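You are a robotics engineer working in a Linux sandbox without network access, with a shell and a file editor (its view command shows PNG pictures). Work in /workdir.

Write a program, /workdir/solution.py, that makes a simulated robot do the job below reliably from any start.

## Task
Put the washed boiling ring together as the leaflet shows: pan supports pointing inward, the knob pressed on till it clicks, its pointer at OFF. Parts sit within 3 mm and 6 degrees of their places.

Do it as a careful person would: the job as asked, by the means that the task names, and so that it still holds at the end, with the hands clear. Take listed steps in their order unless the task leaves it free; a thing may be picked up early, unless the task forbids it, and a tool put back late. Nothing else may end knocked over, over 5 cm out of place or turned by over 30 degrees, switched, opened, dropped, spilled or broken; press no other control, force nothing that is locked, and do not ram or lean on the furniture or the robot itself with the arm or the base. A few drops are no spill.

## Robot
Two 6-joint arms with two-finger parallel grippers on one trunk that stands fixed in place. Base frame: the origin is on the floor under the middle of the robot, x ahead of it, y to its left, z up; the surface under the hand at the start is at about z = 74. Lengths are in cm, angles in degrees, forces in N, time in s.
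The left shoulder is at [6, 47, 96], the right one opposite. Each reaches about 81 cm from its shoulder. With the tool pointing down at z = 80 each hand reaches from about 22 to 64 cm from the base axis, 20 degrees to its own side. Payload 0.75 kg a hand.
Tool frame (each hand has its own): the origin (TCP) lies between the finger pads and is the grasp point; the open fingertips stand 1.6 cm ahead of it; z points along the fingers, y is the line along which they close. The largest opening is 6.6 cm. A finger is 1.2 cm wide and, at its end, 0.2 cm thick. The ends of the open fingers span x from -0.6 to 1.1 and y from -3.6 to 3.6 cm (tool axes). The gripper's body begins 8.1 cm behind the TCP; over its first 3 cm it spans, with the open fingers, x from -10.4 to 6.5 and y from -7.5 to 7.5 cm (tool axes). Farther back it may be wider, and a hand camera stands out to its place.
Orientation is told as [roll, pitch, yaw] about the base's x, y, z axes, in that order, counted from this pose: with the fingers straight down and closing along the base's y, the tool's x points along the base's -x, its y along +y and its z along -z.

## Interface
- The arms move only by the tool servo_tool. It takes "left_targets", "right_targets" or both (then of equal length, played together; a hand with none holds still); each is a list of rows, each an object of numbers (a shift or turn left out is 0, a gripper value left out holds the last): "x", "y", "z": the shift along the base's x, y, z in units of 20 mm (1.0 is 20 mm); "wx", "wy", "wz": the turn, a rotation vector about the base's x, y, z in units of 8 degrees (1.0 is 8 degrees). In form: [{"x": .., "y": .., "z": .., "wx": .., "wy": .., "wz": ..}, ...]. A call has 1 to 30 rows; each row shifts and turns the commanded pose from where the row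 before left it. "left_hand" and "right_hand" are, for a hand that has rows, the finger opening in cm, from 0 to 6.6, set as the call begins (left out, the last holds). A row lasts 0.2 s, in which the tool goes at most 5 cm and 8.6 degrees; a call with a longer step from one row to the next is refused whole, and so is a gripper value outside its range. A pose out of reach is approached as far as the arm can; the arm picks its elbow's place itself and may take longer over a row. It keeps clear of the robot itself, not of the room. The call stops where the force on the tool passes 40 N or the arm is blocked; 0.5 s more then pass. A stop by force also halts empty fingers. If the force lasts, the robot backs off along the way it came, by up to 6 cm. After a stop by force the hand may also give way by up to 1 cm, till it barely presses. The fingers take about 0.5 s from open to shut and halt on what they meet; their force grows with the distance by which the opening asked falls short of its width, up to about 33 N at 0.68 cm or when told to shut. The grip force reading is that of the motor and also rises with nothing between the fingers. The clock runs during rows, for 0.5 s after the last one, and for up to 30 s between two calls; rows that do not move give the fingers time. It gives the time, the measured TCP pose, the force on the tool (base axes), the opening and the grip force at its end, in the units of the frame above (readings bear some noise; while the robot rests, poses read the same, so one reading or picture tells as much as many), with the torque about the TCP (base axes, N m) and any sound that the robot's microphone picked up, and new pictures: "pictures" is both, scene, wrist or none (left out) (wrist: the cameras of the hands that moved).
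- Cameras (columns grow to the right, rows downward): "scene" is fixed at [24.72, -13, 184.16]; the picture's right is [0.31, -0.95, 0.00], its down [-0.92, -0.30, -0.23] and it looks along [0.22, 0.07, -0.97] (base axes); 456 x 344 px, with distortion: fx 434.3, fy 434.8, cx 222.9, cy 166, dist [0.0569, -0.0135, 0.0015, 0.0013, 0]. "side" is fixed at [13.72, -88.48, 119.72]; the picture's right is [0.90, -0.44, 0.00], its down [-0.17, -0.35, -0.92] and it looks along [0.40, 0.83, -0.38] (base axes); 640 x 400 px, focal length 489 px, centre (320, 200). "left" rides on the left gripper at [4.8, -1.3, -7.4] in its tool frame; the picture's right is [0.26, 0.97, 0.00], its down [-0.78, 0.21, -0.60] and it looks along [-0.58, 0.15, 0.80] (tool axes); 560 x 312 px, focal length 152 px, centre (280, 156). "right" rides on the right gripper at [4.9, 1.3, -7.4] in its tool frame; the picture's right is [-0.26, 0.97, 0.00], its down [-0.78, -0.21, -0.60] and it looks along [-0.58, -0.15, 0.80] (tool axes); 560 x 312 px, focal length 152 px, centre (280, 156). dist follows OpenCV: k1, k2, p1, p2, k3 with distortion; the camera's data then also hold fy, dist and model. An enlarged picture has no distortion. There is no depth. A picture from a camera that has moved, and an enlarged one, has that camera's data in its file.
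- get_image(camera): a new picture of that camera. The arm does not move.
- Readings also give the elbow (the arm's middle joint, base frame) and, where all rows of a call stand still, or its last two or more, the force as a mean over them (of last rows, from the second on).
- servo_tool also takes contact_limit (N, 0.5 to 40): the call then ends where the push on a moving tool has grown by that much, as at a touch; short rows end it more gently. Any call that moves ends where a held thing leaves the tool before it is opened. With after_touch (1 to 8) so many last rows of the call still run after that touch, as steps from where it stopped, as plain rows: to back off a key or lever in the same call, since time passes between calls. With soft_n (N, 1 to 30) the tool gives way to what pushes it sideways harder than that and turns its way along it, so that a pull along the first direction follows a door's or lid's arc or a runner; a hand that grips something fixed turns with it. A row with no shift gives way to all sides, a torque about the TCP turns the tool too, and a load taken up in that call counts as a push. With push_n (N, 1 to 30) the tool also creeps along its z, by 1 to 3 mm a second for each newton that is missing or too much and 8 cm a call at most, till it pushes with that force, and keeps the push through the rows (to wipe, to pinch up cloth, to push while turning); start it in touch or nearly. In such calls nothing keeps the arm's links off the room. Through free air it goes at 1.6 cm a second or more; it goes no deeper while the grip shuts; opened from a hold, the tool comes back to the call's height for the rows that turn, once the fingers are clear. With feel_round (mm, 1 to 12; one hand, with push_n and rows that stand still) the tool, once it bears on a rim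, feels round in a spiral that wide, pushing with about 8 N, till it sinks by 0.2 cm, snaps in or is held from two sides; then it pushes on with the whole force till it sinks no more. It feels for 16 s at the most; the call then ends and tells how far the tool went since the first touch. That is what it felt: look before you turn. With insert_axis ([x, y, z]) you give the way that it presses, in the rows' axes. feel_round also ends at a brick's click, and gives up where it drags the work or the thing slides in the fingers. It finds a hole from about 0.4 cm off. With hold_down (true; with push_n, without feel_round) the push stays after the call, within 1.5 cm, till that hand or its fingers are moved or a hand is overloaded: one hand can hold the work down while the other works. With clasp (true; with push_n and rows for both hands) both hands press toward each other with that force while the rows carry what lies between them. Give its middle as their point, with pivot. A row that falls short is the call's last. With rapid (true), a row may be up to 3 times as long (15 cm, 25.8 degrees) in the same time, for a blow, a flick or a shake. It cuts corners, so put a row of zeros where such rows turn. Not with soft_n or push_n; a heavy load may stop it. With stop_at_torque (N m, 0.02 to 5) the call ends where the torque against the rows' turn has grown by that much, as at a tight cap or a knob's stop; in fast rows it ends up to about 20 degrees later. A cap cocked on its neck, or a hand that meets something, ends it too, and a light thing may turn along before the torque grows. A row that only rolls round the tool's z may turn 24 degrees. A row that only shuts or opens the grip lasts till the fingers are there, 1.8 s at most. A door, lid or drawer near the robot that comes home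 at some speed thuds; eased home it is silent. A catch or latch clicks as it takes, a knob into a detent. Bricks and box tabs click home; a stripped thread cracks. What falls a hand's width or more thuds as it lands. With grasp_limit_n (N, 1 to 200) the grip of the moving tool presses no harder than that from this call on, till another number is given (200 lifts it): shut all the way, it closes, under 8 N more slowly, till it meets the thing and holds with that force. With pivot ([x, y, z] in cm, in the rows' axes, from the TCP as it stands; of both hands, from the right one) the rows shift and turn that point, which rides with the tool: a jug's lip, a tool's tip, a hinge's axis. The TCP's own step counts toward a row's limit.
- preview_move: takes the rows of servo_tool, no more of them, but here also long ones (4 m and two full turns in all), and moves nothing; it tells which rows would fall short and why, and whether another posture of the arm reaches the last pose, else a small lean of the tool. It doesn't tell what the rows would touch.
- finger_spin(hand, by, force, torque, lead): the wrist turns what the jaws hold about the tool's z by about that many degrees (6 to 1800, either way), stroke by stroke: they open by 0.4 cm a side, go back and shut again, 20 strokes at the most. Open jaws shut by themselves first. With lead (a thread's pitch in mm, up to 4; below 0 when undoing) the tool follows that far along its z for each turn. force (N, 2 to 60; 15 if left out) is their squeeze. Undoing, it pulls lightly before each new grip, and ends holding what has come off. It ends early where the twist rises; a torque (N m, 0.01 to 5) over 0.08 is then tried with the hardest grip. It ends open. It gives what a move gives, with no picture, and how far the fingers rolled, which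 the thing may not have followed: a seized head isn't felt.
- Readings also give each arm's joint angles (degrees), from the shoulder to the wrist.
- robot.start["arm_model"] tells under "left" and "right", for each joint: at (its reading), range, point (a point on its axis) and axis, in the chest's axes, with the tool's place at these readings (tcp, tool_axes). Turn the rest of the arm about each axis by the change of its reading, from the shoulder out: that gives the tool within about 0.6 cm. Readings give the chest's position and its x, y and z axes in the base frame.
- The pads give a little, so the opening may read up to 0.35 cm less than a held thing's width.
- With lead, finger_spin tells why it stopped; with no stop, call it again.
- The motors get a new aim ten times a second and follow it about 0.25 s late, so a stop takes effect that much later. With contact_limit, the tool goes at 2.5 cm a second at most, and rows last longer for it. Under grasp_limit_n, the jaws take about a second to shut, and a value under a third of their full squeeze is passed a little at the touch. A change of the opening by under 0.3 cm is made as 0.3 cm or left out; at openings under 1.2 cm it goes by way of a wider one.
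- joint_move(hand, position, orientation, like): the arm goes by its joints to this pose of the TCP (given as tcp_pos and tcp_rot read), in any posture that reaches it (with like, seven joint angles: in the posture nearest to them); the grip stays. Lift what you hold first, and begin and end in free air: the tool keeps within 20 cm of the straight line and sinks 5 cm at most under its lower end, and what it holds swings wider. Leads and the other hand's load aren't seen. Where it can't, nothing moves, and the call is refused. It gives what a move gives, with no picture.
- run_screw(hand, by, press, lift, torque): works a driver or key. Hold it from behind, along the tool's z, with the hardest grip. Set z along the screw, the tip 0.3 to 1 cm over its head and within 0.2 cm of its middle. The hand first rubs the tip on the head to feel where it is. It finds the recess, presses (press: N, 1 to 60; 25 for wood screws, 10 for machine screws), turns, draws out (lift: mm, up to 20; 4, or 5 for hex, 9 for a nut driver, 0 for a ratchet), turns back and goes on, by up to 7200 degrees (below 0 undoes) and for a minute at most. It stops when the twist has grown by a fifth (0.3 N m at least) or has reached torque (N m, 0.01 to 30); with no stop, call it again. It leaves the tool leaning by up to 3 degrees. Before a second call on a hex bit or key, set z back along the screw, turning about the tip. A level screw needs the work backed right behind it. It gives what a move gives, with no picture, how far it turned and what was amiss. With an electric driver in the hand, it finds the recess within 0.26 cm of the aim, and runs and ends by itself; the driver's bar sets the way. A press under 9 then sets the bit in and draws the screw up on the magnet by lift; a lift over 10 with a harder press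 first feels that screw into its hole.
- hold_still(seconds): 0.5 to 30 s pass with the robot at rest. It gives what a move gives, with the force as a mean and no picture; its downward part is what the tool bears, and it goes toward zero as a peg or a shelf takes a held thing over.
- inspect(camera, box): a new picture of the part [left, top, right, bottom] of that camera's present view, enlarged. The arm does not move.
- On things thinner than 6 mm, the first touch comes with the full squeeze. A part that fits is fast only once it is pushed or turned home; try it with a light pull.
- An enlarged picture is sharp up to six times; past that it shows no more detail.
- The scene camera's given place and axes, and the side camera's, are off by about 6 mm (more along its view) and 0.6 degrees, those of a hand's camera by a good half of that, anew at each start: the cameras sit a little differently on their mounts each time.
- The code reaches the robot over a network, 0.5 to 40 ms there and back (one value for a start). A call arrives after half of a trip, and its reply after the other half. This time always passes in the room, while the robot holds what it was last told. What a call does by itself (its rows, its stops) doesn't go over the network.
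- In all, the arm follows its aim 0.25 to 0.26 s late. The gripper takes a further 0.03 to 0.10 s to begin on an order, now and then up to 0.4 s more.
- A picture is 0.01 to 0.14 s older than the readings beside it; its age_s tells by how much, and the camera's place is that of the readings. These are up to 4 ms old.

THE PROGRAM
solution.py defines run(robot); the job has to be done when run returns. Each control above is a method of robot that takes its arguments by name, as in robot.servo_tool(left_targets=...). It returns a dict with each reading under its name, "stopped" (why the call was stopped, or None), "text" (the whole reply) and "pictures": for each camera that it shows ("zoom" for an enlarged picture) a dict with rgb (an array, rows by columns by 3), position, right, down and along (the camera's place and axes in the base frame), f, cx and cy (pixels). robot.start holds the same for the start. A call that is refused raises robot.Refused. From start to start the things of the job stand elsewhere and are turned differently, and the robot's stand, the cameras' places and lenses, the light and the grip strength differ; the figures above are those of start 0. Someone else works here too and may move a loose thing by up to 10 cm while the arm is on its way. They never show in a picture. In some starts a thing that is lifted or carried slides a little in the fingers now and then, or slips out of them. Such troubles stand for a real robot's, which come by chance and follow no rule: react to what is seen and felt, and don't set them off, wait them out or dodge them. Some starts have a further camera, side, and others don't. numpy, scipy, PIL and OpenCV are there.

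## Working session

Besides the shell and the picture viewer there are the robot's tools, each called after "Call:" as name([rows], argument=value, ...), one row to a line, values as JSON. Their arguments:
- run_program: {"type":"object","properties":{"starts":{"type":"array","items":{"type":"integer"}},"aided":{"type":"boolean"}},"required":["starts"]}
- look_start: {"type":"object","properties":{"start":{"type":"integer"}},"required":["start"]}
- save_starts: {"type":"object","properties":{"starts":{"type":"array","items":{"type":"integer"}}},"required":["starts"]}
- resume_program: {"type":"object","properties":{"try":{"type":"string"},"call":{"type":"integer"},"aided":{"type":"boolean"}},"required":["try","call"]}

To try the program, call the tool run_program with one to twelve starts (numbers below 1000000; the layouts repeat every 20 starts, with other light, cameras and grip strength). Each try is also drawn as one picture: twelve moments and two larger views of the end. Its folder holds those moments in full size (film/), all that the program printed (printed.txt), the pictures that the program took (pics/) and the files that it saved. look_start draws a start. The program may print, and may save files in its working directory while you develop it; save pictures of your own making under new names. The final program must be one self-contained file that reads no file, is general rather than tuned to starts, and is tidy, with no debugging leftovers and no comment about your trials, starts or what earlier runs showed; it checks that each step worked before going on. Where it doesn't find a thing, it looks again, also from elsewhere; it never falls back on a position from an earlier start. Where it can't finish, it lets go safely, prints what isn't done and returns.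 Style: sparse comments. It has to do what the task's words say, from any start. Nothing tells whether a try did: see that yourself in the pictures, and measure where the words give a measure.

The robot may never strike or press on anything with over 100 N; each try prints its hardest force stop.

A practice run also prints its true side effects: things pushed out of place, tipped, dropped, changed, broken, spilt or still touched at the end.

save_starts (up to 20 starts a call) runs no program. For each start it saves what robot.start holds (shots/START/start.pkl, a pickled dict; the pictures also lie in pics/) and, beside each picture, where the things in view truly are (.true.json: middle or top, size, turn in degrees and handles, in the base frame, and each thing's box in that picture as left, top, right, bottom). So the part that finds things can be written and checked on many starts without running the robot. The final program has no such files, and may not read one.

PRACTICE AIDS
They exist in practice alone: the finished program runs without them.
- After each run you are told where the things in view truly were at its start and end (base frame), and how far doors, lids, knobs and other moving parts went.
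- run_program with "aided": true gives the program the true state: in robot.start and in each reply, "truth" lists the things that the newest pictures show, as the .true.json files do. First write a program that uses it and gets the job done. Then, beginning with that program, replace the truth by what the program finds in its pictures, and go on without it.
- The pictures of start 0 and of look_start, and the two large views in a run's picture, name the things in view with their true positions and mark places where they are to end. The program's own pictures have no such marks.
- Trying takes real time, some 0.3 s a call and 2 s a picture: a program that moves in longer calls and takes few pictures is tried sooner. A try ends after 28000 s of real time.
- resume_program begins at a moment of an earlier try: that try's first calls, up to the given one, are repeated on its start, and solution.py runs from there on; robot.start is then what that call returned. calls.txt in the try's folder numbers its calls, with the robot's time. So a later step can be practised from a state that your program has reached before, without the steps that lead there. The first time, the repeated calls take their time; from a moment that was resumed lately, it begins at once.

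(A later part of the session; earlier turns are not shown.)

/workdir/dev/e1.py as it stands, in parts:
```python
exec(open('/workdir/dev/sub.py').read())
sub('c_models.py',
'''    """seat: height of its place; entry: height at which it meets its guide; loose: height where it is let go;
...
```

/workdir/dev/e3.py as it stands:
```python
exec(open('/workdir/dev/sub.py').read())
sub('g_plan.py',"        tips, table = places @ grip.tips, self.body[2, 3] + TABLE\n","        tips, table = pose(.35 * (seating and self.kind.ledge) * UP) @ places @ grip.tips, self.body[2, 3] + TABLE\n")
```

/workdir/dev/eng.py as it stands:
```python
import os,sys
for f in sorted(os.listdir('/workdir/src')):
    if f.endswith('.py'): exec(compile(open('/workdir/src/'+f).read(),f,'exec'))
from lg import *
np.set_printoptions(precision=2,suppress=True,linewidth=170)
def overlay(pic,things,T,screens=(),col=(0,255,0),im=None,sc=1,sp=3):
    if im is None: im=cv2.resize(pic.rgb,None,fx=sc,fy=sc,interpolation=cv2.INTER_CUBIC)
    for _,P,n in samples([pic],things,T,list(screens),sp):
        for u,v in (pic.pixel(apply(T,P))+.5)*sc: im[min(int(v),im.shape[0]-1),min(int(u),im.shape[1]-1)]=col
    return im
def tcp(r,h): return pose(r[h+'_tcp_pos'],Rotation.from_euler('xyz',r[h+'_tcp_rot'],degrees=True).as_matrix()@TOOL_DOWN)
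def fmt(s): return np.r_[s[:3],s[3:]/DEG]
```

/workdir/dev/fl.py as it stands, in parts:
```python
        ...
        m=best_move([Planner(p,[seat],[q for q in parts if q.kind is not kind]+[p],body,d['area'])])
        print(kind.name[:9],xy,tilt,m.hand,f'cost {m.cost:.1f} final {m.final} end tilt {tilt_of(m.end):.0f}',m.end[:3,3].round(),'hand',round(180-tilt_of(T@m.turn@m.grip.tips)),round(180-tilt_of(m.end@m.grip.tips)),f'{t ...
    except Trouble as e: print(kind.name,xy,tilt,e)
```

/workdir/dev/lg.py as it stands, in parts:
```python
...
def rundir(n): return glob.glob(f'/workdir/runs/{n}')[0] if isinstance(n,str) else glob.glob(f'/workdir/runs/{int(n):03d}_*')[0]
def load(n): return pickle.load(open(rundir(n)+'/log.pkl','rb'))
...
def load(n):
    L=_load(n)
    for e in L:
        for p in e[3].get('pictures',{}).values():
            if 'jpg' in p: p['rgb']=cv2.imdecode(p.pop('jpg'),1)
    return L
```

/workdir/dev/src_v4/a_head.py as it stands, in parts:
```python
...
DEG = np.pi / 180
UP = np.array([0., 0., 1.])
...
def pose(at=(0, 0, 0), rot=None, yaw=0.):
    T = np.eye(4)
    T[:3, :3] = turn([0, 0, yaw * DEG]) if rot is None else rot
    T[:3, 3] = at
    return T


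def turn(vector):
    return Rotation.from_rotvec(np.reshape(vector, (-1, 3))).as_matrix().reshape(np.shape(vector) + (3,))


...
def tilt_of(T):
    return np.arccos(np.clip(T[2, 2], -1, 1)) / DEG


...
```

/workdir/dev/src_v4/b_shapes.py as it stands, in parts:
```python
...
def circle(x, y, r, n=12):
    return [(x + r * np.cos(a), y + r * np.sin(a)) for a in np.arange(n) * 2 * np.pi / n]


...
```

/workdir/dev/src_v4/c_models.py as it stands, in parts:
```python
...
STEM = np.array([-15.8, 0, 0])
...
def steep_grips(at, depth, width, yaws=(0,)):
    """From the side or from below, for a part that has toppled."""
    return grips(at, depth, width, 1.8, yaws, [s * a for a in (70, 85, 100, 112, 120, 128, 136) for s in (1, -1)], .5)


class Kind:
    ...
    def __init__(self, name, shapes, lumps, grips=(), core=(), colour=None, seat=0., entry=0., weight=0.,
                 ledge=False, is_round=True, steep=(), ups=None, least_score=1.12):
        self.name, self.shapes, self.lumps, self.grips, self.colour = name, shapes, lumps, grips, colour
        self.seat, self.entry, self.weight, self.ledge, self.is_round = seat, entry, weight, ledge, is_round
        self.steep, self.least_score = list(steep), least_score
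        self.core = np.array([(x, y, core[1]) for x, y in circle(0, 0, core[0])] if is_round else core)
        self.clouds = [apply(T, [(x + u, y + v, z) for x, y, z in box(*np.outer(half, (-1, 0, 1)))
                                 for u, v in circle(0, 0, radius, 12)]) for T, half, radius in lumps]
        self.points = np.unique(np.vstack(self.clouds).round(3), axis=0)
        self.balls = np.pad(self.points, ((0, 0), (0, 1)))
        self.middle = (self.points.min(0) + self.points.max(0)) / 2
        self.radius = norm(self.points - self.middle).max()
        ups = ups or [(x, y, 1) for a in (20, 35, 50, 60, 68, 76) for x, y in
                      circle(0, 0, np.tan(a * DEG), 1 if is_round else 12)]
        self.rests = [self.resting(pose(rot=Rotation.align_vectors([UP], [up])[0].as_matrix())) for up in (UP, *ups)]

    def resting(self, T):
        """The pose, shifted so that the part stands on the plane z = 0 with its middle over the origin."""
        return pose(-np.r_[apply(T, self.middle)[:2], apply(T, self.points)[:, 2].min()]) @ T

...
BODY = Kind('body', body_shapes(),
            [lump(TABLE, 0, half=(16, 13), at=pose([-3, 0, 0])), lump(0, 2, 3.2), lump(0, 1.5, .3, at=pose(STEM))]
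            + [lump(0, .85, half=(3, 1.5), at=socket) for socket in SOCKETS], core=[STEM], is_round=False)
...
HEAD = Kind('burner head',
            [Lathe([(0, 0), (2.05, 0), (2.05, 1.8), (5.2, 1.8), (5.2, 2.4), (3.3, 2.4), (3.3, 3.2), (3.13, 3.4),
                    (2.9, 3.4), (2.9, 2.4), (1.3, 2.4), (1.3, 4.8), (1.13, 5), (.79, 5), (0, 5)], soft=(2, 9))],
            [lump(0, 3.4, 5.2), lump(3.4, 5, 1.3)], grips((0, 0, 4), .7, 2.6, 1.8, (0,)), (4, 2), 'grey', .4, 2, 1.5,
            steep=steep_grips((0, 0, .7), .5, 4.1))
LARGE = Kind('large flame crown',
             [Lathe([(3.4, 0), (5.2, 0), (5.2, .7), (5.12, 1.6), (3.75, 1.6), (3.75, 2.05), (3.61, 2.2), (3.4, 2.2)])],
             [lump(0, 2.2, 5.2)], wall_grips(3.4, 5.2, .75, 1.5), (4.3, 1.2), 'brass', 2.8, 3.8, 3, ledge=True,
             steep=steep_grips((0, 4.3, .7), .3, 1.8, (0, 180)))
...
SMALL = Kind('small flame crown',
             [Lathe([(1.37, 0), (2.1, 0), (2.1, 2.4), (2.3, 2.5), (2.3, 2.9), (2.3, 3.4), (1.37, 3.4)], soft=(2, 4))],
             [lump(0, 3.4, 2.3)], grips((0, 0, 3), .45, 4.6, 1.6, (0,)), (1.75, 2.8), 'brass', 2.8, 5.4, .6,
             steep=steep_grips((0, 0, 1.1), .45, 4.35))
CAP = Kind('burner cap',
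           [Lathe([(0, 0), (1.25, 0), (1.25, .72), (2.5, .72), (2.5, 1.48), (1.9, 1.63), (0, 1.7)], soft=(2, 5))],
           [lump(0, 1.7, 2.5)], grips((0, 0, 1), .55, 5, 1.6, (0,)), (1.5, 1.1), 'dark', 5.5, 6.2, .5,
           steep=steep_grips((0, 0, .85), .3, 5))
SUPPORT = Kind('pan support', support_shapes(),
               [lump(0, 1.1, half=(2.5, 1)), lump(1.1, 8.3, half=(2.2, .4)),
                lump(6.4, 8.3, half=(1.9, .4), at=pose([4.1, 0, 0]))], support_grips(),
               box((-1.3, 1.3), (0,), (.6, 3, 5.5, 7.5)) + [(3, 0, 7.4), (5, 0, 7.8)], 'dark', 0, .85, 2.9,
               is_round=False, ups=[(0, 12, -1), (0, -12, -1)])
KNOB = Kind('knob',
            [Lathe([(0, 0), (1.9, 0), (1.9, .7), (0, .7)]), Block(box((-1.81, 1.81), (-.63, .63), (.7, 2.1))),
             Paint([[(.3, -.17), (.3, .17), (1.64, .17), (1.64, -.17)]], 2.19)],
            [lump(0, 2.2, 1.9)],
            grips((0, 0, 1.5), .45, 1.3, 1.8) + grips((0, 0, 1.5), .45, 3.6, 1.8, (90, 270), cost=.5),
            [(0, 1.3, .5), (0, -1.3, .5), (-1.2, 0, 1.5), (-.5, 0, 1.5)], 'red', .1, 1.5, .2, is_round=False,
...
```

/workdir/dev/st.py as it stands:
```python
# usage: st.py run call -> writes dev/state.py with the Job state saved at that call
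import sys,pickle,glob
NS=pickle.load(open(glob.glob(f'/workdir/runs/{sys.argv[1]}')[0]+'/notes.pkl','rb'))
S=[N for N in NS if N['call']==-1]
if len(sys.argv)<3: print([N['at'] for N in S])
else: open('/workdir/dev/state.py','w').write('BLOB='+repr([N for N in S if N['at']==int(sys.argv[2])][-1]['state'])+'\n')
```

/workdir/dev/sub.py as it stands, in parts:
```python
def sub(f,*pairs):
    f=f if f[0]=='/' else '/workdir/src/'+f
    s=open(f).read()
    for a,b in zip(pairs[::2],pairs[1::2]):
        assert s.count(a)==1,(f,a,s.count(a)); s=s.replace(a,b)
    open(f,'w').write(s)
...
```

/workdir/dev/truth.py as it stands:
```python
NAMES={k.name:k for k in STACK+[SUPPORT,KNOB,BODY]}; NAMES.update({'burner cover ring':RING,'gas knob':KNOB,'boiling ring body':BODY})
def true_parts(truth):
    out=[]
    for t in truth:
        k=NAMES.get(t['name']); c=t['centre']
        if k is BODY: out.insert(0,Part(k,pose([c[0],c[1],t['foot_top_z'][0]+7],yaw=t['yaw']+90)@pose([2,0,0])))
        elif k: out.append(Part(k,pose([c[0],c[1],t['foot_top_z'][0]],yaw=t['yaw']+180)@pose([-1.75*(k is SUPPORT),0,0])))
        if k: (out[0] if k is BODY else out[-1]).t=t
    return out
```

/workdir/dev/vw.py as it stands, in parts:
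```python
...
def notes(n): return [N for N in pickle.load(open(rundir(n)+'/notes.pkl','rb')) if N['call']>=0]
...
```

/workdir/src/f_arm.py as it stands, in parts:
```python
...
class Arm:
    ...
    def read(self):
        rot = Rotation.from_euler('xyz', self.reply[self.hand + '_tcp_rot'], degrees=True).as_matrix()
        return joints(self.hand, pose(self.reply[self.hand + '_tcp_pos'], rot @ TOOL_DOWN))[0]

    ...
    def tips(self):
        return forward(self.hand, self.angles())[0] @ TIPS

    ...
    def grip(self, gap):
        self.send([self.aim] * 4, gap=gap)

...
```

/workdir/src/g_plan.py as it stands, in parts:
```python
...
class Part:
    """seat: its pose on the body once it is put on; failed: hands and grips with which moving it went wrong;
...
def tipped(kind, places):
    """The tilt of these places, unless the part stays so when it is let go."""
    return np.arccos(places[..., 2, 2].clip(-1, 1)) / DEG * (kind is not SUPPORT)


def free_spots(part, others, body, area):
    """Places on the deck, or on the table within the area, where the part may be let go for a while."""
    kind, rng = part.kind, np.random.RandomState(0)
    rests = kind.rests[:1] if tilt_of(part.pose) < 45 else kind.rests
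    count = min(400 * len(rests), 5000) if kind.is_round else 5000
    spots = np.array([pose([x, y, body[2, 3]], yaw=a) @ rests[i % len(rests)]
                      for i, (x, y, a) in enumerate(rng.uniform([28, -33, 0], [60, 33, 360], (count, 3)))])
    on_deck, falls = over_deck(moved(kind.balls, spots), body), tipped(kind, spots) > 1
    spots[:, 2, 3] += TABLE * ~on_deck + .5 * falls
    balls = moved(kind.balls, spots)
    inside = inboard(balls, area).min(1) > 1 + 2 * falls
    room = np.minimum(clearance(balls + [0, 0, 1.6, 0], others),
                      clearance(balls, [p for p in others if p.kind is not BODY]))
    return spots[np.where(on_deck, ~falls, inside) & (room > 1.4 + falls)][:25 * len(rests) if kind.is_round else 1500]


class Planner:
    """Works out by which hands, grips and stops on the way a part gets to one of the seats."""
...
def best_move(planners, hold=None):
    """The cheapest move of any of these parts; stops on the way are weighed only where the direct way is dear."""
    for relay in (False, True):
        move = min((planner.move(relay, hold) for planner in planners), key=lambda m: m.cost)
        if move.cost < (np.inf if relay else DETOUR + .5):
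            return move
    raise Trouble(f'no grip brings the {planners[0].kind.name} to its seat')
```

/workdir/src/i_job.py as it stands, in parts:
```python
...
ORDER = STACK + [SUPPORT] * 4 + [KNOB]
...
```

```bash
cd /workdir/dev; cat dbg.py | head -80; cat > fl2.py <<'E'
from eng import *
import sys,time
exec(open('truth.py').read())
for run,call in (('044_start28',609),('044_start30',727)):
    NS=pickle.load(open(rundir(run)+'/notes.pkl','rb')); d=pickle.loads([N for N in NS if N['call']==-1 and N['at']==call][-1]['state'])
    parts=[Part(NAMES[n],T) for n,T,_ in d['parts']]
    for p,(n,T,s) in zip(parts,d['parts']): p.seat=s
    body=parts[0].pose
    for p in parts: print(p.kind.name,p.pose[:3,3],round(tilt_of(p.pose)),p.seat is not None)
    p=[p for p in parts if p.kind is CAP][0]
    P=Planner(p,[body@pose(CAP.seat*UP)],parts,body,d['area'])
    for (h,g),(c,T) in zip(P.holds,P.takes):
        if np.isfinite(c): print(h,round(180-tilt_of(g.tips)),round(c,1))
    spots,stays,worth=P.relays
    print(len(spots),np.bincount(tipped(CAP,spots).round().astype(int)).nonzero(),worth.round(1))
    for (h,g),s in zip(P.holds,stays): print(h,round(180-tilt_of(g.tips)),np.isfinite(s.min(1)).sum(),end='; ')
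E
python fl2.py
```

```text
# ---- debugging layer
import sys
def _v(a,d=2): return '['+' '.join(f'{x:.{d}f}' for x in a)+']'
def _p(*a): print(*a,flush=True)
def _n(): return f'#{len(_R.log)-1}'
def _lean(g): return round(np.arccos(np.clip(-g.tips[2,2],-1,1))/DEG*(1 if g.tips[2,0]>0 else -1))
_F=Fit.__init__; _fits=[]
def _fit(s,pictures,things,guess,cov,screens=(),tries=3):
    _F(s,pictures,things,guess,cov,screens,tries); _fits.append(s); del _fits[:-4]
    if pictures[0].size[0]<1000 and sys._getframe(1).f_code.co_name!='cross_check':
        nm=lambda sh:next((k.name for k in list(NAMES.values()) if k.shapes is sh),'fingers')
        s.note=dict(call=len(_R.log)-1,n=len(pictures),things=[(nm(a),b) for a,b in things],screens=[(nm(a),b) for a,b in screens],guess=guess,cov=cov,pose=s.pose,match=s.match,count=s.count,quality=s.quality,gap=_R.last.get(_hand[0]+'_finger_gap'),used=False)
        _R.notes.append(s.note)
Fit.__init__=_fit
_BF=best_fit; _last=[None,'']
def best_fit(pictures,things,guess,covs,screens,tries=3):
    f=_BF(pictures,things,guess,covs,screens,tries); f.note['used']=True; _last[0]=f
    _last[1]=f"{_n()} m={f.match:.2f} n={f.count} q="+'/'.join(f'{x.quality:.2f}' for x in _fits[-len(covs):])+(' WIDE' if len(covs)>1 and f is _fits[-1] else '')+f" d{_v(change(f.guess,f.pose)*[1,1,1,1/DEG,1/DEG,1/DEG],1)}"
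    return f
_hand=['left']
def _truth(part,near):
    tp=true_parts(_R.last.get('truth',[])); c=[t for t in tp if t.kind is part.kind]
    if not c or not _B: return ''
    B=[t for t in tp if t.kind is BODY]; B=B[0].pose if B else _B[0]
    mid=lambda k:apply(near,[1.75*(k is SUPPORT),0,{DISH:.9,HEAD:2.5,LARGE:1.1,RING:.43,SMALL:1.7,CAP:.85,SUPPORT:4.15,KNOB:1.1}[k]])
    t=min(c,key=lambda t:norm(apply(inv(B),t.t['centre'])-mid(part.kind))); tc=apply(inv(B),t.t['centre'])
    return f" TRUE c{_v(tc)} err{_v(mid(part.kind)-tc)} tilt {t.t['tilt']}"+('' if part.kind.is_round else f" yaw {wrap(t.t['yaw']+180-yaw_of(B)):.0f}")
def _desc(T): return f"{_v(T[:3,3])} tilt {tilt_of(T):.1f} yaw {yaw_of(T):.1f}"
def _wrap(cls,name,after=None,before=None):
    f=getattr(cls,name)
    def g(s,*a,**k):
        if before: before(s,*a,**k)
        try: r=f(s,*a,**k)
        except Trouble as e:
            if name.startswith('see') or name=='check': _p(f'   {name} FAILED',_last[1],_truth(a[1],inv(s.body.pose)@a[1].pose) if name in('check','see_part') else '')
            raise
        if after: after(s,r,*a,**k)
        return r
    setattr(cls,name,g)
def _sb(s,r,arm,*a,**k): _p('   body',_last[1])
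def _sp(s,r,arm,part,*a,**k): T=inv(s.body.pose)@part.pose; _p('   part',_last[1],_desc(T),_truth(part,T))
def _sl(s,r,arm,pics,body=None,**k):
    T=inv(s.body.pose if body is None else body)@arm.tips()@arm.held
    _p('   load',_last[1],f'gap {arm.gap():.2f}',_desc(T),_truth(arm.load,T))
def _ck(s,r,arm,part,seat): T=inv(s.body.pose)@part.pose; _p('   CHECK',part.kind.name,'OK' if part.seat is not None else 'BAD',_last[1],_desc(T),_truth(part,T))
_wrap(Job,'see_body',_sb); _wrap(Job,'see_part',_sp); _wrap(Job,'see_load',_sl); _wrap(Job,'check',_ck)
_wrap(Arm,'look',before=lambda s,*a,**k:_hand.__setitem__(0,s.hand))
def _st(s,r,goal,point=(0,0,0),*a,**k): r or _p(f'   settle {r} {_n()}',_v(apply(s.tips(),point)-apply(goal,point)))
_wrap(Arm,'dip',lambda s,r,point,level,*a:_p(f'   dip {_n()} short {apply(s.tips(),point)[2]-level:.2f} F',_v(s.reply[s.hand+'_force'],0)))
_wrap(Arm,'settle',_st)
def _ln(s,r,goal,*a,**k):
    if k.get('touching'): _p(f'   pressed {_n()}',_v((s.tips()-goal)[:3,3]),'F',_v(s.reply[s.hand+'_force'],0))
_wrap(Arm,'line',_ln)
def _fo(s,r,path,speed=3.,*a,**k):
    e=(s.tips()-forward(s.hand,path[-1])[0]@TIPS)[:3,3]
    if len(path)>12 and norm(e)>1.5: _p(f'   far miss {_n()} {s.hand}',_v(e,1))
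def _fo2(s,r,path,speed=3.,*a,**k):
    _fo(s,r,path,speed)
    if len(path)>6: _R.notes.append(dict(call=-2,move=(s.hand,_q0[0],np.array(path[-1]),s.angles(),s.weight(),speed)))
_q0=[0]
_wrap(Arm,'follow',_fo2,lambda s,*a,**k:_q0.__setitem__(0,s.angles()))
def _sd(s,r,*a,**k):
    x=[l for l in s.reply['text'].split('\n') if 'hear' in l or 'first touch' in l]
    if x: _p('   SAID',_n(),x,'F',_v(s.reply[s.hand+'_force'],0))
_wrap(Arm,'send',_sd)
_wrap(Job,'take',before=lambda s,arm,part,m:_p(f"TAKE {part.kind.name} {arm.hand} lean {_lean(m.grip)} w {m.grip.width:.1f} cost {m.cost:.1f} {'' if m.final else 'RELAY '}"+('SKEW '+_v(change(ALONE,m.turn)[3:]/DEG,0) if not part.kind.is_round and not np.allclose(m.turn,ALONE) else '')+'at',_desc(part.pose),f"{_n()} t={_R.last['time']:.0f}"))
_wrap(Job,'put_on',before=lambda s,arm,seat,*a:_p(' SEAT',_desc(seat),_n()))
_wrap(Job,'lift',lambda s,r,arm:_p(f'   lifted {_n()} burden {burden(arm.hand,arm.tips(),arm.load.kind.weight):.2f} of {arm.strength:.2f}'))
_wrap(Job,'lay_down',before=lambda s,arm,place:_p(' LAY',_desc(place),_n()))
_wrap(Job,'calibrate',lambda s,r,arm:_p('CAL',arm.hand,_v(arm.offsets/DEG),_desc(s.body.pose),'true',_desc(_B[0]) if _B else ''))
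def _sv(s,r):
    _p('SURVEY',_n(),f"t={_R.last['time']:.0f}",'; '.join(f"{p.kind.name[-7:]} {_v(apply(p.pose,p.kind.middle),1)}"+(f' tilt {tilt_of(p.pose):.0f}' if tilt_of(p.pose)>5 else '') for p in s.parts if p.seat is None))
_wrap(Job,'survey',_sv)
_wrap(Survey,'parts',lambda s,r,wanted,*a:_p(f'  view {_n()} found {len(r)} of {len(wanted)}'))
_wrap(Survey,'anyhow',lambda s,r,kind,*a:_p(f'  anyhow {_n()} {kind.name}','; '.join(f'{c:.2f} {_v(apply(T,kind.middle),0)} {tilt_of(T):.0f}' for c,T in r[:4])))
_CC=cross_check; _cc=[]
def cross_check(*a): r=_CC(*a); _cc.append(r); return r
def _ex(s,r,kind,g):
    _p(f'  EXAMINE {_n()} {kind.name} {r}','; '.join(f'{e:.0f} m{m:.2f} {_v(apply(T,kind.middle),1)} {tilt_of(T):.0f}' for e,m,T in sorted(_cc,key=lambda c:-c[0])[:3:2]),_truth(s.parts[-1],inv(s.body.pose)@s.parts[-1].pose)); _cc.clear()
body [45.95  1.04 81.17] 0 True
pan support [ 34.18 -35.2   74.19] 0 False
pan support [ 62.67 -34.05  74.2 ] 0 False
pan support [ 39.9  -34.8   74.19] 1 False
pan support [ 51.58 -34.35  74.19] 0 False
drip dish [46.05  0.96 81.17] 0 True
burner head [45.93  1.   81.57] 0 True
large flame crown [45.78  1.05 83.97] 0 True
cover ring [45.71  1.   85.59] 0 True
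knob [ 44.36 -26.15  74.22] 1 False
small flame crown [45.98  0.99 83.97] 0 True
burner cap [58.71 17.79 75.62] 177 False
left 128 3.0
left 136 1.8
175 (array([ 0, 20, 35, 50, 60, 68, 76]),) [ 7.   9.  10.8 14.2  5.6  9.  10.8  3.1 12.4 14.2 10.8 12.4  2.4  7.   7.   2.7 10.8  9.  10.8 14.2  2.5  5.6  2.2  5.6 12.4 14.2 10.8  2.6  7.  14.2  5.6  7.   2.3
  2.1  7.   7.  12.4  5.6  2.5 14.2  2.   5.6 10.8 14.2  2.   7.  10.8  5.6 12.4  9.   2.1  9.  12.4  3.1  7.  10.8 10.8  5.6  9.  10.8 12.4  2.1  7.   9.  12.4  7.
  9.   9.  12.4  5.6  7.   9.   2.   2.1 10.8 12.4  5.6  7.  10.8  2.3  9.   2.9  5.6  5.6  7.  14.2 10.8  2.1  2.5 10.8 10.8 14.2 10.8  5.6  9.   5.6  7.   9.   5.6
  5.6 12.4  9.   2.2  2.3  2.   2.3  7.  10.8  5.6  7.  12.4 14.2  2.3  9.   2.   5.6  9.  10.8 10.8  5.6 10.8 12.4 14.2  5.6 12.4  7.  10.8 14.2  2.   7.  10.8 14.2
 12.4  2.   9.  10.8  2.  10.8 12.4 14.2  3.1 12.4 14.2  2.1 10.8 12.4 14.2  9.   5.6  9.  10.8  7.  10.8 14.2  7.  12.4  7.   9.  10.8 12.4 14.2  2.1  5.6  9.  14.2
  7.   9.  12.4  2.3  9.   5.6  7.   9.  12.4 14.2]
left 56 114; left 49 109; left 42 106; left 35 104; left 28 96; left 21 85; left 14 80; left 7 74; left 0 69; left 7 80; left 14 86; left 21 93; left 28 104; left 35 113; left 70 73; left 70 89; left 85 55; left 85 76; left 100 43; left 100 52; left 112 19; left 112 42; left 120 10; left 120 34; left 128 0; left 128 19; left 136 0; left 136 9; right 56 41; right 49 38; right 42 39; right 35 33; right 28 29; right 21 26; right 14 24; right 7 22; right 0 19; right 7 22; right 14 24; right 21 28; right 28 34; right 35 34; right 70 29; right 70 35; right 85 19; right 85 29; right 100 6; right 100 14; right 112 4; right 112 5; right 120 1; right 120 3; right 128 0; right 128 0; right 136 0; right 136 0; body [49.07  6.65 81.07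] 0 True
pan support [ 33.82 -27.92  74.06] 0 False
pan support [ 49.4  -28.27  74.08] 0 False
pan support [ 41.41 -28.46  74.09] 0 False
pan support [ 56.61 -27.75  74.08] 0 False
drip dish [49.09  6.55 81.07] 0 True
burner head [49.06  6.69 81.47] 0 True
large flame crown [48.95  6.7  83.87] 0 True
cover ring [48.99  6.63 85.49] 0 True
knob [ 46.56 -20.56  74.07] 2 False
small flame crown [48.92  6.68 83.87] 0 True
burner cap [47.   23.16 75.65] 175 False
left 128 2.6
left 136 1.9
175 (array([ 0, 20, 35, 50, 60, 68, 76]),) [ 7.  10.8  9.   9.  14.2  5.6 10.8  7.  12.4  2.5  7.   7.  14.2  4.2  7.   5.6 10.8 10.8  7.   5.6  7.   2.3  9.   2.   7.   9.  14.2  7.  12.4  5.6  2.3 14.2 10.8
 14.2  7.   7.  14.2  9.  12.4 12.4  7.  10.8 14.2  5.1 10.8 14.2  9.  14.2  9.   9.   3.6  5.6  7.  10.8 12.4 14.2  4.4  9.   2.5  5.6  7.   3.7  2.   9.  10.8  5.1
  4.1 14.2  5.4 12.4  5.6  5.6  9.   5.6  5.6  9.   7.   7.   2.   7.   7.  14.2  2.1  9.  12.4  5.6  9.   5.6 10.8  7.  10.8  5.6  5.6  7.  14.2 10.8  7.  10.8  9.
 12.4  2.  10.8 10.8  9.  12.4  7.  10.8 14.2  5.6  9.   2.  14.2 12.4  4.9  5.6  2.2  5.6  9.  12.4  9.  12.4  9.   2.2  9.  12.4  7.  12.4  5.6  7.  12.4  9.  10.8
 10.8 14.2  7.   4.8  5.6 12.4 14.2 14.2 12.4 14.2  5.6  9.   3.9 12.4 14.2  4.   9.   5.6  9.  10.8 12.4  4.6  5.6 12.4 12.4 14.2 12.4 12.4 14.2 14.2  9.  10.8 12.4
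 14.2  3.3  2.2 12.4  2.   9.  12.4  9.   3.9  2.1]
left 56 94; left 49 93; left 42 91; left 35 86; left 28 82; left 21 71; left 14 69; left 7 58; left 0 58; left 7 70; left 14 76; left 21 77; left 28 87; left 35 91; left 70 59; left 70 77; left 85 42; left 85 59; left 100 32; left 100 44; left 112 17; left 112 33; left 120 9; left 120 26; left 128 0; left 128 11; left 136 0; left 136 8; right 56 50; right 49 46; right 42 46; right 35 40; right 28 37; right 21 32; right 14 27; right 7 22; right 0 17; right 7 22; right 14 27; right 21 32; right 28 39; right 35 40; right 70 44; right 70 48; right 85 28; right 85 34; right 100 9; right 100 22; right 112 5; right 112 13; right 120 1; right 120 6; right 128 0; right 128 1; right 136 0; right 136 1; 
```

```bash
cd /workdir; cp -r src dev/src_v5; cat > /tmp/e.py <<'E'
exec(open('/workdir/dev/sub.py').read())
sub('c_models.py',"[s * a for a in (70, 85, 100, 112, 120, 128, 136) for s in (1, -1)], .5)","np.outer((70, 85, 100, 112, 120, 128, 136, 143), (1, -1)).flat, .5)",
"""        ups = ups or [(x, y, 1) for a in (20, 35, 50, 60, 68, 76) for x, y in
                      circle(0, 0, np.tan(a * DEG), 1 if is_round else 12)]
""","""        ups = ups or [(x, y, np.cos(a * DEG)) for a in (20, 35, 50, 60, 68, 76, 180) for x, y in
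                      circle(0, 0, np.sin(a * DEG), 1 if is_round else 12)]
""")
sub('g_plan.py',"""    return np.arccos(places[..., 2, 2].clip(-1, 1)) / DEG * (kind is not SUPPORT)
""","""    return np.arccos(places[..., 2, 2].clip(-1, 1)) / DEG * (places[..., 2, 2] > 0)
""","""    rests = kind.rests[:1] if tilt_of(part.pose) < 45 else kind.rests
""","""    rests = [T for T in kind.rests if tilt_of(T) < tilt_of(part.pose) + 15]
""")
E
cat dev/sub.py; python /tmp/e.py; grep -n "tipped" src/*.py; cat dev/x11.py; sed -n 1,200p src/h_scene.py
```

```text
def sub(f,*pairs):
    f=f if f[0]=='/' else '/workdir/src/'+f
    s=open(f).read()
    for a,b in zip(pairs[::2],pairs[1::2]):
        assert s.count(a)==1,(f,a,s.count(a)); s=s.replace(a,b)
    open(f,'w').write(s)
def between(f,a,b,new):
    f=f if f[0]=='/' else '/workdir/src/'+f
    s=open(f).read(); i=s.index(a); j=s.index(b,i) if b else len(s)
    open(f,'w').write(s[:i]+new+s[j:])
src/g_plan.py:211:def tipped(kind, places):
src/g_plan.py:223:    on_deck, falls = over_deck(moved(kind.balls, spots), body), tipped(kind, spots) > 1
src/g_plan.py:280:        stay, tilt = stays.min(2), tipped(self.kind, spots)
src/g_plan.py:304:        cost = self.costs([hold], places)[0] + (DETOUR * (far > 0) + far / 20 + tipped(self.kind, places) / 10)[:, None]
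# turns parts over on purpose before they are put on
def _main(R):
    J=Job(R); mo=J.move_one; left=dict(FLIP)
    def move_one(kind):
        if kind not in left: return mo(kind)
        want=left.pop(kind); part=[p for p in J.parts if p.kind is kind and p.seat is None][0]
        P=Planner(part,[ALONE],J.parts,J.body.pose,J.area); rng=np.random.RandomState(2); best=(np.inf,)
        spots=free_spots(part,P.others,J.body.pose,J.area); spots=spots[spots[:,2,3]<78][:25]
        places=np.array([pose(spots[i%len(spots)][:3,3]+1.5*UP,yaw=rng.uniform(0,360))@kind.resting(pose(rot=turn([0,rng.uniform(70,125)*DEG*rng.choice([-1,1]),0]) if kind is not SUPPORT else turn([rng.choice([-1,1])*rng.uniform(25,60)*DEG,0,0]))) for i in range(150 if kind.is_round else 2000)])
        cost=P.costs(P.holds,places)+np.array([c for c,_ in P.takes])[:,None,None]+np.array([abs(tilt_of(T)-want)/1.5 for T in places])[:,None]
        i,j,k=np.unravel_index(cost.argmin(),cost.shape); m=Move(cost.min(),P,*P.holds[i],P.takes[i][1],places[j]@P.turns[k],False)
        arm=J.take_turn(m.hand)
        if not J.take(arm,part,m): left[kind]=want; return
        goal=m.end@inv(arm.held); J.travel(arm,goal); arm.line(goal); part.pose=m.end; arm.release(); part.sure=False
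        raise Trouble(f'FLIP {kind.name} at tilt {tilt_of(m.end):.0f}')
    J.move_one=move_one; J.assemble(); print('Not put on',[k.name for k in J.undone()])


# ---------------------------------------------------------------- the view from above

AREA = np.array([[20., -62.], [86., 66.]])
SCALE = 8.


def overhead(robot, name, table, camera=None):
    """What a camera would show if it looked straight down, pieced together from enlargements."""
    whole = Picture(robot.get_image(camera=name)['pictures'][name])
    camera = whole.camera if camera is None else camera
    eye = camera[:3, 3]
    size = ((AREA[1] - AREA[0])[::-1] * SCALE).astype(int)
    centre = (AREA[1] - eye[:2])[::-1] * SCALE
    u, v = np.meshgrid(np.arange(size[0]) + .5, np.arange(size[1]) + .5)
    ground = np.dstack([AREA[1, 0] - v / SCALE, AREA[1, 1] - u / SCALE, table + 0 * u])

    def warped(picture):
        uv = picture.pixel(apply(inv(camera), ground)).astype(np.float32)
        rgb = cv2.remap(picture.rgb, uv, None, cv2.INTER_CUBIC, borderMode=cv2.BORDER_REPLICATE)
        return rgb.astype(np.float32), np.minimum(uv, picture.size - 1 - uv).min(2).clip(0, 25), uv

    coarse, shown, uv = warped(whole)
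    low, high = uv[shown > 0].min(0), uv[shown > 0].max(0)
    span = whole.size * min(whole.f / (eye[2] - table) / SCALE, .6)
    corners = [np.linspace(a, max(a, b - s), int((b - a - s) / (.88 * s)) + 2) for a, b, s in zip(low, high, span)]
    total, weights = coarse * 1e-3, np.full(shown.shape, 1e-3)
    for corner in np.stack(np.meshgrid(*corners), -1).reshape(-1, 2):
        if ((uv > corner + .06 * span) & (uv < corner + .94 * span)).all(2).sum() > 500:
            frame = [int(a) for a in np.r_[corner, np.minimum(corner + span, whole.size)].round()]
            tile, weight, _ = warped(Picture(robot.inspect(camera=name, box=frame)['pictures']['zoom']))
            fair = (weight > 0) & (shown > 0) & (tile.max(2) < 245) & (coarse.max(2) < 245)
            total += tile * coarse[fair].mean(0) / tile[fair].mean(0) * weight[..., None]
            weights += weight
    return Picture(dict(rgb=(total / weights[..., None]).clip(0, 255).astype(np.uint8), position=eye,
                        right=[0, -1, 0], down=[-1, 0, 0], along=-UP, f=SCALE * (eye[2] - table),
                        cx=centre[0], cy=centre[1]))


class Survey:
    """Finds things in the view from above."""

    def __init__(self, view):
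        self.view, self.eye = view, inv(view.camera)
        rgb = cv2.GaussianBlur(view.rgb.astype(np.float32), (0, 0), 1) + 4
        r, g, b = (rgb / np.median(rgb[np.ptp(rgb, axis=2) < .25 * rgb.max(2)], 0)).transpose(2, 0, 1)
        warm, red = (((r - b) / r - .25) / .15).clip(0, 1), ((.62 - g / r) / .1).clip(0, 1)
        self.floor = cv2.morphologyEx((cv2.blur(warm, (15, 15)) > .5).astype(np.uint8), cv2.MORPH_OPEN,
                                      np.ones((45, 45), np.uint8))
        top = np.where((self.floor == 0) & (g > .55), g, 1)
        local = cv2.medianBlur((top[::8, ::8] * 100).clip(1, 255).astype(np.uint8), 31)
        dark = ((.85 - g * 100 / cv2.resize(local, g.shape[::-1])) / .2).clip(0, 1)
        self.colours = {'dark': dark * (1 - warm), 'grey': (1 - dark) * (1 - warm),
                        'brass': warm * (1 - red), 'red': warm * red}

    def correct(self, fix):
        self.view.camera = fix @ self.view.camera
        self.eye = inv(self.view.camera)

    def tint(self, kind, points):
        return self.view.read(self.colours[kind.colour], points).mean(-1) if kind.colour else 0

    def outline(self, points):
        mask = np.zeros(self.floor.shape, np.uint8)
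        cv2.fillConvexPoly(mask, cv2.convexHull(self.view.pixel(apply(self.eye, points)).astype(np.int32)), 1)
        return mask

    def candidates(self, kind, rests, level, free, count, block=16, coarse=1):
        """The best places on a grid for a thing that rests in one of these ways on the free part of a level."""
        steps = np.arange(-block / 2, block / 2, .1 + .4 * coarse)
        grid = np.stack(np.meshgrid(steps, steps, 0), -1).reshape(-1, 3)
        found = []
        for middle in box(*(np.arange(a, b - 4, block) + block / 2 for a, b in AREA.T), (level,)):
            shifts = grid[self.view.read(free, apply(self.eye, grid + middle)) > 0]
            for rest in rests if len(shifts) else ():
                T, offset = self.eye @ pose(middle) @ rest, (shifts @ self.eye[:3, :3].T)[:, None]
                for _, points, normals in samples([self.view], [(kind.shapes, ALONE)], T, [], kind.radius + 2):
                    score = self.view.nearness(apply(T, points) + offset, normals, coarse).mean(1)
                    score += .25 * self.tint(kind, apply(T, kind.core) + offset)
                    found += [(score[i], pose(shifts[i] + middle) @ rest) for i in np.argsort(-score)[:12]]
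        chosen = []
        for _, T in sorted(found, key=lambda f: -f[0])[:1500]:
            if len(chosen) < count and all(norm(change(C, T) * [1, 1, 1, 3, 3, 3]) > 2 for C in chosen):
                chosen.append(T)
        return chosen

    def fit(self, kind, guess, cov, beside):
        """A score and the refined place."""
        screens = [(p.kind.shapes, self.eye @ p.pose) for p in beside]
        fit = Fit([self.view], [(kind.shapes, ALONE)], self.eye @ guess, kind.doubt(guess, cov), screens, tries=0)
        place = self.view.camera @ fit.pose
        score = fit.match * min(1, fit.count / 40) + .5 * self.tint(kind, apply(fit.pose, kind.core))
        if kind.colour not in (None, 'grey'):
            shape = self.outline(apply(place, kind.points))
            halo = cv2.dilate(shape, np.ones((25, 25), np.uint8)) > cv2.dilate(shape, np.ones((11, 11), np.uint8))
            score -= .6 * self.colours[kind.colour][halo].sum() / (halo.sum() + 1)
        return score, place

    def body(self, table, fitted):
        """The body's place; fitted are the parts that sit on it."""
        rests = [pose(yaw=a) for a in range(-60, 61, 4)]
        score, place = max((self.fit(BODY, T, spread([.7, .7, 1], .6, 3), placed(fitted, T))
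                            for T in self.candidates(BODY, rests, table - TABLE, 1 - self.floor, 4, 64, 2)),
                           key=lambda f: f[0])
        return place if score > .5 else None

    def standing(self, kind, body, level, known, count):
        """Scores and places for a part that stands upright at the level of the table or of the deck."""
        deck = self.outline(apply(body, box((-18.9, 13), (-13, 13), (0,))))
        free = self.floor < 1 - deck if level == TABLE else deck
        rests = [pose(yaw=a) @ pose(-kind.middle * [1, 1, 0]) for a in range(0, 360, 360 if kind.is_round else 15)]
        return [self.fit(kind, T, spread([.4, .4, .15], .5, 6), known)
                for T in self.candidates(kind, rests, body[2, 3] + level, free, count)]

    def parts(self, wanted, body):
        """Gives the best fitting places on the table to the wanted kinds, none of them overlapping another."""
        found = [(score, Part(kind, place)) for kind in dict.fromkeys(wanted)
                 for score, place in self.standing(kind, body.pose, TABLE, [body], 3 + 4 * wanted.count(kind))]
        parts = []
        for score, part in sorted(found, key=lambda f: -f[0]):
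            if (score > part.kind.least_score and sum(p.kind is part.kind for p in parts) < wanted.count(part.kind)
                    and all(gap_between(part, other) > -.4 for other in parts + [body])):
                parts.append(part)
        return parts

    def confirms(self, part, known):
        score, place = self.fit(part.kind, part.pose, spread([.3, .3, .15], .5, 3), [p for p in known if p is not part])
        return score > part.kind.least_score - .15 and alike(part, Part(part.kind, place), .7, 6)

    def anyhow(self, kind, known, limit):
        """Scores and poses, the best first, for a part that may lie in any way on the table or on known things."""
        rest, body = copy.copy(self), known[0].pose
        rest.view = self.view.without([(p.kind.shapes, self.eye @ p.pose) for p in known], [])
        table = body[2, 3] + TABLE
        free = self.outline(box((AREA[0, 0], limit), AREA[:, 1], (table,))) > self.floor
        if not kind.is_round:
            free &= cv2.dilate(self.colours[kind.colour], disc(3)) > .5
        found = [guess for level in (TABLE, 0) for guess in rest.standing(kind, body, level, known, 6)]
        ground = cv2.erode(relief(known, table), disc(1))
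        for T in rest.candidates(kind, kind.tumbles(), table + 6, free, 60, 32):
            ray = self.view.camera[:3, 3] - apply(T, kind.middle)
            shifts = np.arange(-6, 14, .25)[:, None] * ray / ray[2]
            points = apply(T, edge_points([(kind.shapes, ALONE)], 99 * UP, lambda _: .7)[0]) + shifts[:, None]
            clear = (points[..., 2] > ground[tuple(np.moveaxis(cells(points), -1, 0))]).all(1)
            found.append(rest.fit(kind, pose(shifts[clear.argmax()]) @ T, spread([.4, .4, .5], 6), known))
        return [(score, T) for score, T in sorted(found, key=lambda f: -f[0]) if apply(T, kind.middle)[0] < limit]
```

```bash
cd /workdir; cat > /tmp/e.py <<'E'
exec(open('/workdir/dev/sub.py').read())
sub('c_models.py',"(20, 35, 50, 60, 68, 76, 180)","(20, 35, 50, 60, 68, 76, 179)")
sub('g_plan.py',"def tipped(kind, places):","def tipped(places):",
"tipped(kind, spots) > 1","tipped(spots) > 1","tipped(self.kind, spots)","tipped(spots)","tipped(self.kind, places)","tipped(places)",
"""    kind, rng = part.kind, np.random.RandomState(0)
    rests = [T for T in kind.rests if tilt_of(T) < tilt_of(part.pose) + 15]
""","""    kind, tilt, rng = part.kind, tilt_of(part.pose), np.random.RandomState(0)
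    rests = kind.rests[:1] if tilt < 45 else [T for T in kind.rests if tilt > 165 or tilt_of(T) < 165]
""")
E
python /tmp/e.py; cd dev; cat > fl2.py <<'E'
from eng import *
import sys,time
exec(open('truth.py').read())
def chain(p,parts,body,area,seat):
    for _ in range(4):
        t0=time.time()
        try: m=best_move([Planner(p,[seat],parts,body,area)])
        except Trouble as e: print('   ',e); return
        print('   ',m.hand,f'cost {m.cost:.1f} final {m.final} end tilt {tilt_of(m.end):.0f}',m.end[:3,3].round(),'hand',round(180-tilt_of(p.pose@m.turn@m.grip.tips)),round(180-tilt_of(m.end@m.grip.tips)),f'{time.time()-t0:.0f}s')
        if m.final or tipped(m.end)>1: return
        p.pose=m.end
for run,call in (('044_start28',609),('044_start30',727)):
    NS=pickle.load(open(rundir(run)+'/notes.pkl','rb')); d=pickle.loads([N for N in NS if N['call']==-1 and N['at']==call][-1]['state'])
    parts=[Part(NAMES[n],T) for n,T,_ in d['parts']]
    for p,(n,T,s) in zip(parts,d['parts']): p.seat=s
    body=parts[0].pose
    p=[p for p in parts if p.kind is CAP][0]; xy=p.pose[:2,3].copy()
    chain(p,parts,body,d['area'],body@pose(CAP.seat*UP))
    for kind,tilt in ((SMALL,180),(SMALL,90),(KNOB,180),(KNOB,110),(HEAD,145),(LARGE,180)):
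        q=Part(kind,pose([*(xy+[0,3*(kind.radius>4)]),74.1],yaw=40)@kind.resting(pose(rot=turn([0,tilt*DEG,0])))); print(kind.name,tilt)
        seat=body@(pose(STEM+kind.seat*UP,yaw=90) if kind is KNOB else pose(kind.seat*UP))
        chain(q,[r for r in parts if r.kind not in (kind,CAP) and (r.seat is None or r.kind is BODY or ORDER.index(r.kind)<ORDER.index(kind))]+[q],body,d['area'],seat)
E
python fl2.py
```

```text
    left cost 20.6 final False end tilt 76 [35. 19. 77.] hand 40 68 7s
small flame crown 180
    left cost 18.1 final False end tilt 68 [47. 27. 77.] hand 44 68 9s
small flame crown 90
    left cost 8.3 final False end tilt 20 [51. 21. 75.] hand 36 50 8s
knob 180
    no grip brings the knob to its seat
knob 110
    no grip brings the knob to its seat
burner head 145
    left cost 11.7 final False end tilt 35 [47. 27. 78.] hand 51 65 7s
large flame crown 180
    left cost 17.1 final False end tilt 68 [47. 27. 79.] hand 52 63 11s
    left cost 19.8 final False end tilt 76 [37. 33. 77.] hand 39 68 8s
small flame crown 180
    left cost 17.8 final False end tilt 68 [47. 27. 77.] hand 44 68 10s
small flame crown 90
    left cost 2.9 final True end tilt 0 [49.  7. 84.] hand 42 49 9s
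knob 180
    left cost 20.1 final False end tilt 76 [36. 26. 76.] hand 44 60 5s
knob 110
    no grip brings the knob to its seat
burner head 145
    left cost 11.0 final False end tilt 35 [43. 29. 78.] hand 46 65 10s
large flame crown 180
    left cost 17.0 final False end tilt 68 [47. 27. 79.] hand 52 63 14s
```

```bash
cd /workdir/dev; cat > fl3.py <<'E'
from eng import *
import sys,time
exec(open('truth.py').read())
run,call='044_start28',609
NS=pickle.load(open(rundir(run)+'/notes.pkl','rb')); d=pickle.loads([N for N in NS if N['call']==-1 and N['at']==call][-1]['state'])
parts=[Part(NAMES[n],T) for n,T,_ in d['parts']]
for p,(n,T,s) in zip(parts,d['parts']): p.seat=s
body=parts[0].pose
p=[p for p in parts if p.kind is CAP][0]; xy=p.pose[:2,3].copy()
ln=lambda g:round((180-tilt_of(g.tips))*(1 if g.tips[2,0]>0 else -1))
def show(p,parts,seat):
    P=Planner(p,[seat],parts,body,d['area'])
    print('takes',sorted({(h,ln(g),round(c,1)) for (h,g),(c,T) in zip(P.holds,P.takes) if np.isfinite(c)}))
    spots,stays,worth=P.relays
    tl=np.array([round(tilt_of(T)) for T in spots])
    print(len(spots),'upside',(tl>170).sum(),'on deck',((tl>170)&(spots[:,2,3]>80)).sum(),worth[tl>170].round(1)[:30])
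    best={}
    for (h,g),s in zip(P.holds,stays):
        if h=='left' and abs(ln(g))>60:
            for t in set(tl):
                k=(ln(g),t); best[k]=min(best.get(k,np.inf),s[tl==t].min())
    for l in sorted({k[0] for k in best}): print(l,{int(t):round(float(best[l,t]),1) for t in sorted(set(tl)) if np.isfinite(best[l,t])})
show(p,parts,body@pose(CAP.seat*UP))
for tilt in (180,110):
    kind=KNOB
    q=Part(kind,pose([*xy,74.1],yaw=40)@kind.resting(pose(rot=turn([0,tilt*DEG,0]))))
    show(q,[r for r in parts if r.kind not in (kind,CAP,SUPPORT)]+[q],body@pose(STEM+kind.seat*UP,yaw=90))
E
python fl3.py
```

```text
takes [('left', -143, np.float64(2.2)), ('left', 128, np.float64(3.0)), ('left', 136, np.float64(1.8)), ('left', 143, np.float64(1.4))]
200 upside 36 on deck 2 [ inf 21.1 21.  20.8 21.3 24.5 21.5 21.4 21.4 21.4 19.8  inf 21.2 21.1 21.5  inf 21.4 21.4 21.3 21.3  inf 21.1 21.4 21.2  inf 21.2  inf 21.1  inf  inf]
-143 {76: 4.1, 179: 0.6}
-136 {68: 3.6, 76: 3.0, 179: 2.1}
-128 {60: 3.6, 68: 2.2, 76: 2.4, 179: 3.5}
-120 {50: 5.4, 60: 2.1, 68: 1.6, 76: 1.6}
-112 {50: 2.7, 60: 1.4, 68: 1.1, 76: 1.0}
-100 {35: 3.2, 50: 1.4, 60: 0.8, 68: 0.6, 76: 0.5}
-85 {20: 4.7, 35: 1.3, 50: 0.6, 60: 0.3, 68: 0.2, 76: 0.2}
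-70 {0: 7.1, 20: 1.9, 35: 0.6, 50: 0.2, 60: 0.2, 68: 0.3, 76: 0.2}
70 {35: 0.5, 50: 0.3, 60: 0.2, 68: 0.1, 76: 0.1}
85 {50: 0.6, 60: 0.3, 68: 0.3, 76: 0.1}
100 {50: 3.7, 60: 0.7, 68: 0.5, 76: 0.3}
112 {68: 1.0, 76: 0.9, 179: 5.5}
120 {76: 1.3, 179: 3.3}
128 {179: 1.6}
136 {179: 1.0}
143 {179: 0.7}
takes []
1500 upside 252 on deck 14 [ inf 20.2 22.5 21.4  inf 20.3 21.4  inf  inf 21.3 20.2 22.7  inf 20.9 21.1  inf 23.7 21.1 21.6 20.9 20.5 20.9 20.8 24.  20.7 23.  20.9 20.6 21.8  inf]
-143 {76: 4.6, 179: 0.6}
-136 {76: 2.6, 179: 1.4}
-128 {60: 5.6, 68: 4.1, 76: 1.7, 179: 2.4}
-120 {60: 2.6, 68: 2.6, 76: 1.2, 179: 3.4}
-112 {50: 3.3, 60: 1.8, 68: 1.8, 76: 0.9, 179: 5.8}
-100 {35: 5.2, 50: 1.6, 60: 1.0, 68: 0.9, 76: 0.5}
-85 {35: 1.9, 50: 0.7, 60: 0.4, 68: 0.6, 76: 0.4}
-70 {20: 1.8, 35: 0.9, 50: 0.2, 60: 0.1, 68: 0.5, 76: 0.4}
70 {35: 0.8, 50: 0.4, 60: 0.2, 68: 0.2, 76: 0.1}
85 {50: 0.7, 60: 0.3, 68: 0.2, 76: 0.2}
100 {60: 0.7, 68: 0.4, 76: 0.3}
112 {68: 1.2, 76: 0.5, 179: 5.9}
120 {76: 1.2, 179: 2.4}
128 {179: 1.4}
136 {179: 0.9}
143 {179: 0.6}
takes []
1500 upside 0 on deck 0 []
-143 {76: 4.5}
-136 {68: 5.9, 76: 2.4}
-128 {60: 5.5, 68: 2.9, 76: 1.6}
-120 {60: 2.6, 68: 1.9, 76: 1.1}
-112 {50: 2.8, 60: 1.7, 68: 1.2, 76: 0.7}
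-100 {35: 4.9, 50: 1.3, 60: 1.1, 68: 0.6, 76: 0.3}
-85 {35: 1.7, 50: 0.6, 60: 0.4, 68: 0.3, 76: 0.1}
-70 {20: 1.6, 35: 0.8, 50: 0.2, 60: 0.3, 68: 0.2, 76: 0.2}
70 {35: 0.6, 50: 0.3, 60: 0.3, 68: 0.2, 76: 0.1}
85 {50: 0.6, 60: 0.3, 68: 0.3, 76: 0.2}
100 {60: 0.8, 68: 0.5, 76: 0.3}
112 {68: 1.3, 76: 0.6}
120 {76: 1.2}
128 {}
136 {}
143 {}
```

```bash
cd /workdir; sed -i 's/(1, -1)).flat, .5)/(1, -1)).ravel(), .5)/' src/c_models.py; cd dev; python fl2.py 2>&1 | grep -A1 knob; python st.py 044_start28 609; ./mk.sh rec.py truth.py dbg.py state.py x8.py; sed -n '/^def restore/,$p' dbg.py
```

```text
knob 180
    left cost 18.9 final False end tilt 76 [40. 25. 77.] hand 60 44 10s
knob 110
    left cost 9.7 final False end tilt 35 [42. 25. 76.] hand 39 50 9s
--
knob 180
    left cost 18.6 final False end tilt 76 [41. 34. 76.] hand 60 44 9s
knob 110
    left cost 9.4 final False end tilt 20 [44. 27. 75.] hand 50 50 8s
def restore(R,blob):
    d=_pk.loads(blob); s=Job(R); s.cov,s.body_in_scene,s.area=d['cov'],d['body_in_scene'],d['area']
    for n,T,seat in d['parts']: s.parts.append(Part(NAMES[n],T)); s.parts[-1].seat=seat
    s.limit=d.get('limit',68)
    for p,f in zip(s.parts,d.get('flags',[])): p.sure,p.level=f
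    s.body=s.parts[0]; s.calibrated=set(s.arms.values())
    for h,a in d['arms'].items():
        s.arms[h].__dict__.update(a); s.arms[h].load=None if a['load'] is None else s.parts[a['load']]
    return s
_run=run
def _main(R): _run(R)
def run(robot):
    global _R,_B
    import traceback
    _R=Recorder(robot); _B=[t.pose for t in true_parts(robot.start.get('truth',[])) if t.kind is BODY]
    real=sys.stdout; sys.stdout=open('dbg.txt','w'); t0=_tm.process_time()
    try: _main(_R)
    except Exception: print(traceback.format_exc())
    finally: sys.stdout.close(); sys.stdout=real; _R.dump()
    print(''.join(l[:110].rstrip()+'\n' for l in open('dbg.txt') if l.startswith(('Looking','Not put','The boil','Traceback')) or ' BAD ' in l),f'cpu {_tm.process_time()-t0:.0f}')
```

Call:
resume_program(try="044_start28", call=609, aided=true)

```text
start 28: the program ran to its end; ended at 1899 s after 481 calls; force stops 0; side effects: none; picture: runs/045_start28/film.png
truly, at the start (base frame, cm): boiling ring body middle [44.3, 1.1, 78.5], turned -86.0 degrees; pan support middle [34.5, -32.7, 78.1], turned -83.0 degrees; pan support middle [40.1, -32.4, 78.1], turned -80.0 degrees; pan support middle [51.9, -31.9, 78.1], turned -90.0 degrees; pan support middle [62.5, -31.7, 78.1], turned -75.0 degrees; drip dish middle [40.1, 29.7, 74.9], turned 0.0 degrees; burner head middle [56.9, 26.0, 76.5], turned -113.0 degrees; large flame crown middle [33.6, -20.0, 75.1], turned -88.0 degrees; burner cover ring middle [56.5, -20.0, 74.4], turned -90.0 degrees; small flame crown middle [72.5, 30.0, 75.7], turned -94.0 degrees; burner cap middle [63.0, 39.4, 74.8], turned -29.0 degrees; gas knob middle [45.5, -22.3, 75.1], turned -52.0 degrees
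truly, at the end (base frame, cm): boiling ring body middle [44.3, 1.1, 78.5], turned -86.0 degrees; pan support middle [39.7, -6.3, 85.1], turned -131.0 degrees; pan support middle [53.0, 8.6, 85.1], turned 49.0 degrees; pan support middle [53.8, -5.4, 85.1], turned -42.0 degrees; pan support middle [38.8, 7.8, 85.1], turned 139.0 degrees; drip dish middle [46.4, 1.1, 81.9], turned 48.0 degrees; burner head middle [46.3, 1.2, 83.9], turned -40.0 degrees; large flame crown middle [46.1, 1.2, 84.9], turned 140.0 degrees; burner cover ring middle [46.1, 1.2, 85.8], turned -75.0 degrees; small flame crown middle [46.3, 1.2, 85.5], turned -133.0 degrees; burner cap middle [46.2, 1.2, 87.4], turned 26.0 degrees; gas knob middle [30.6, 0.2, 82.1], turned -87.0 degrees
Not put on []
 cpu 205
```

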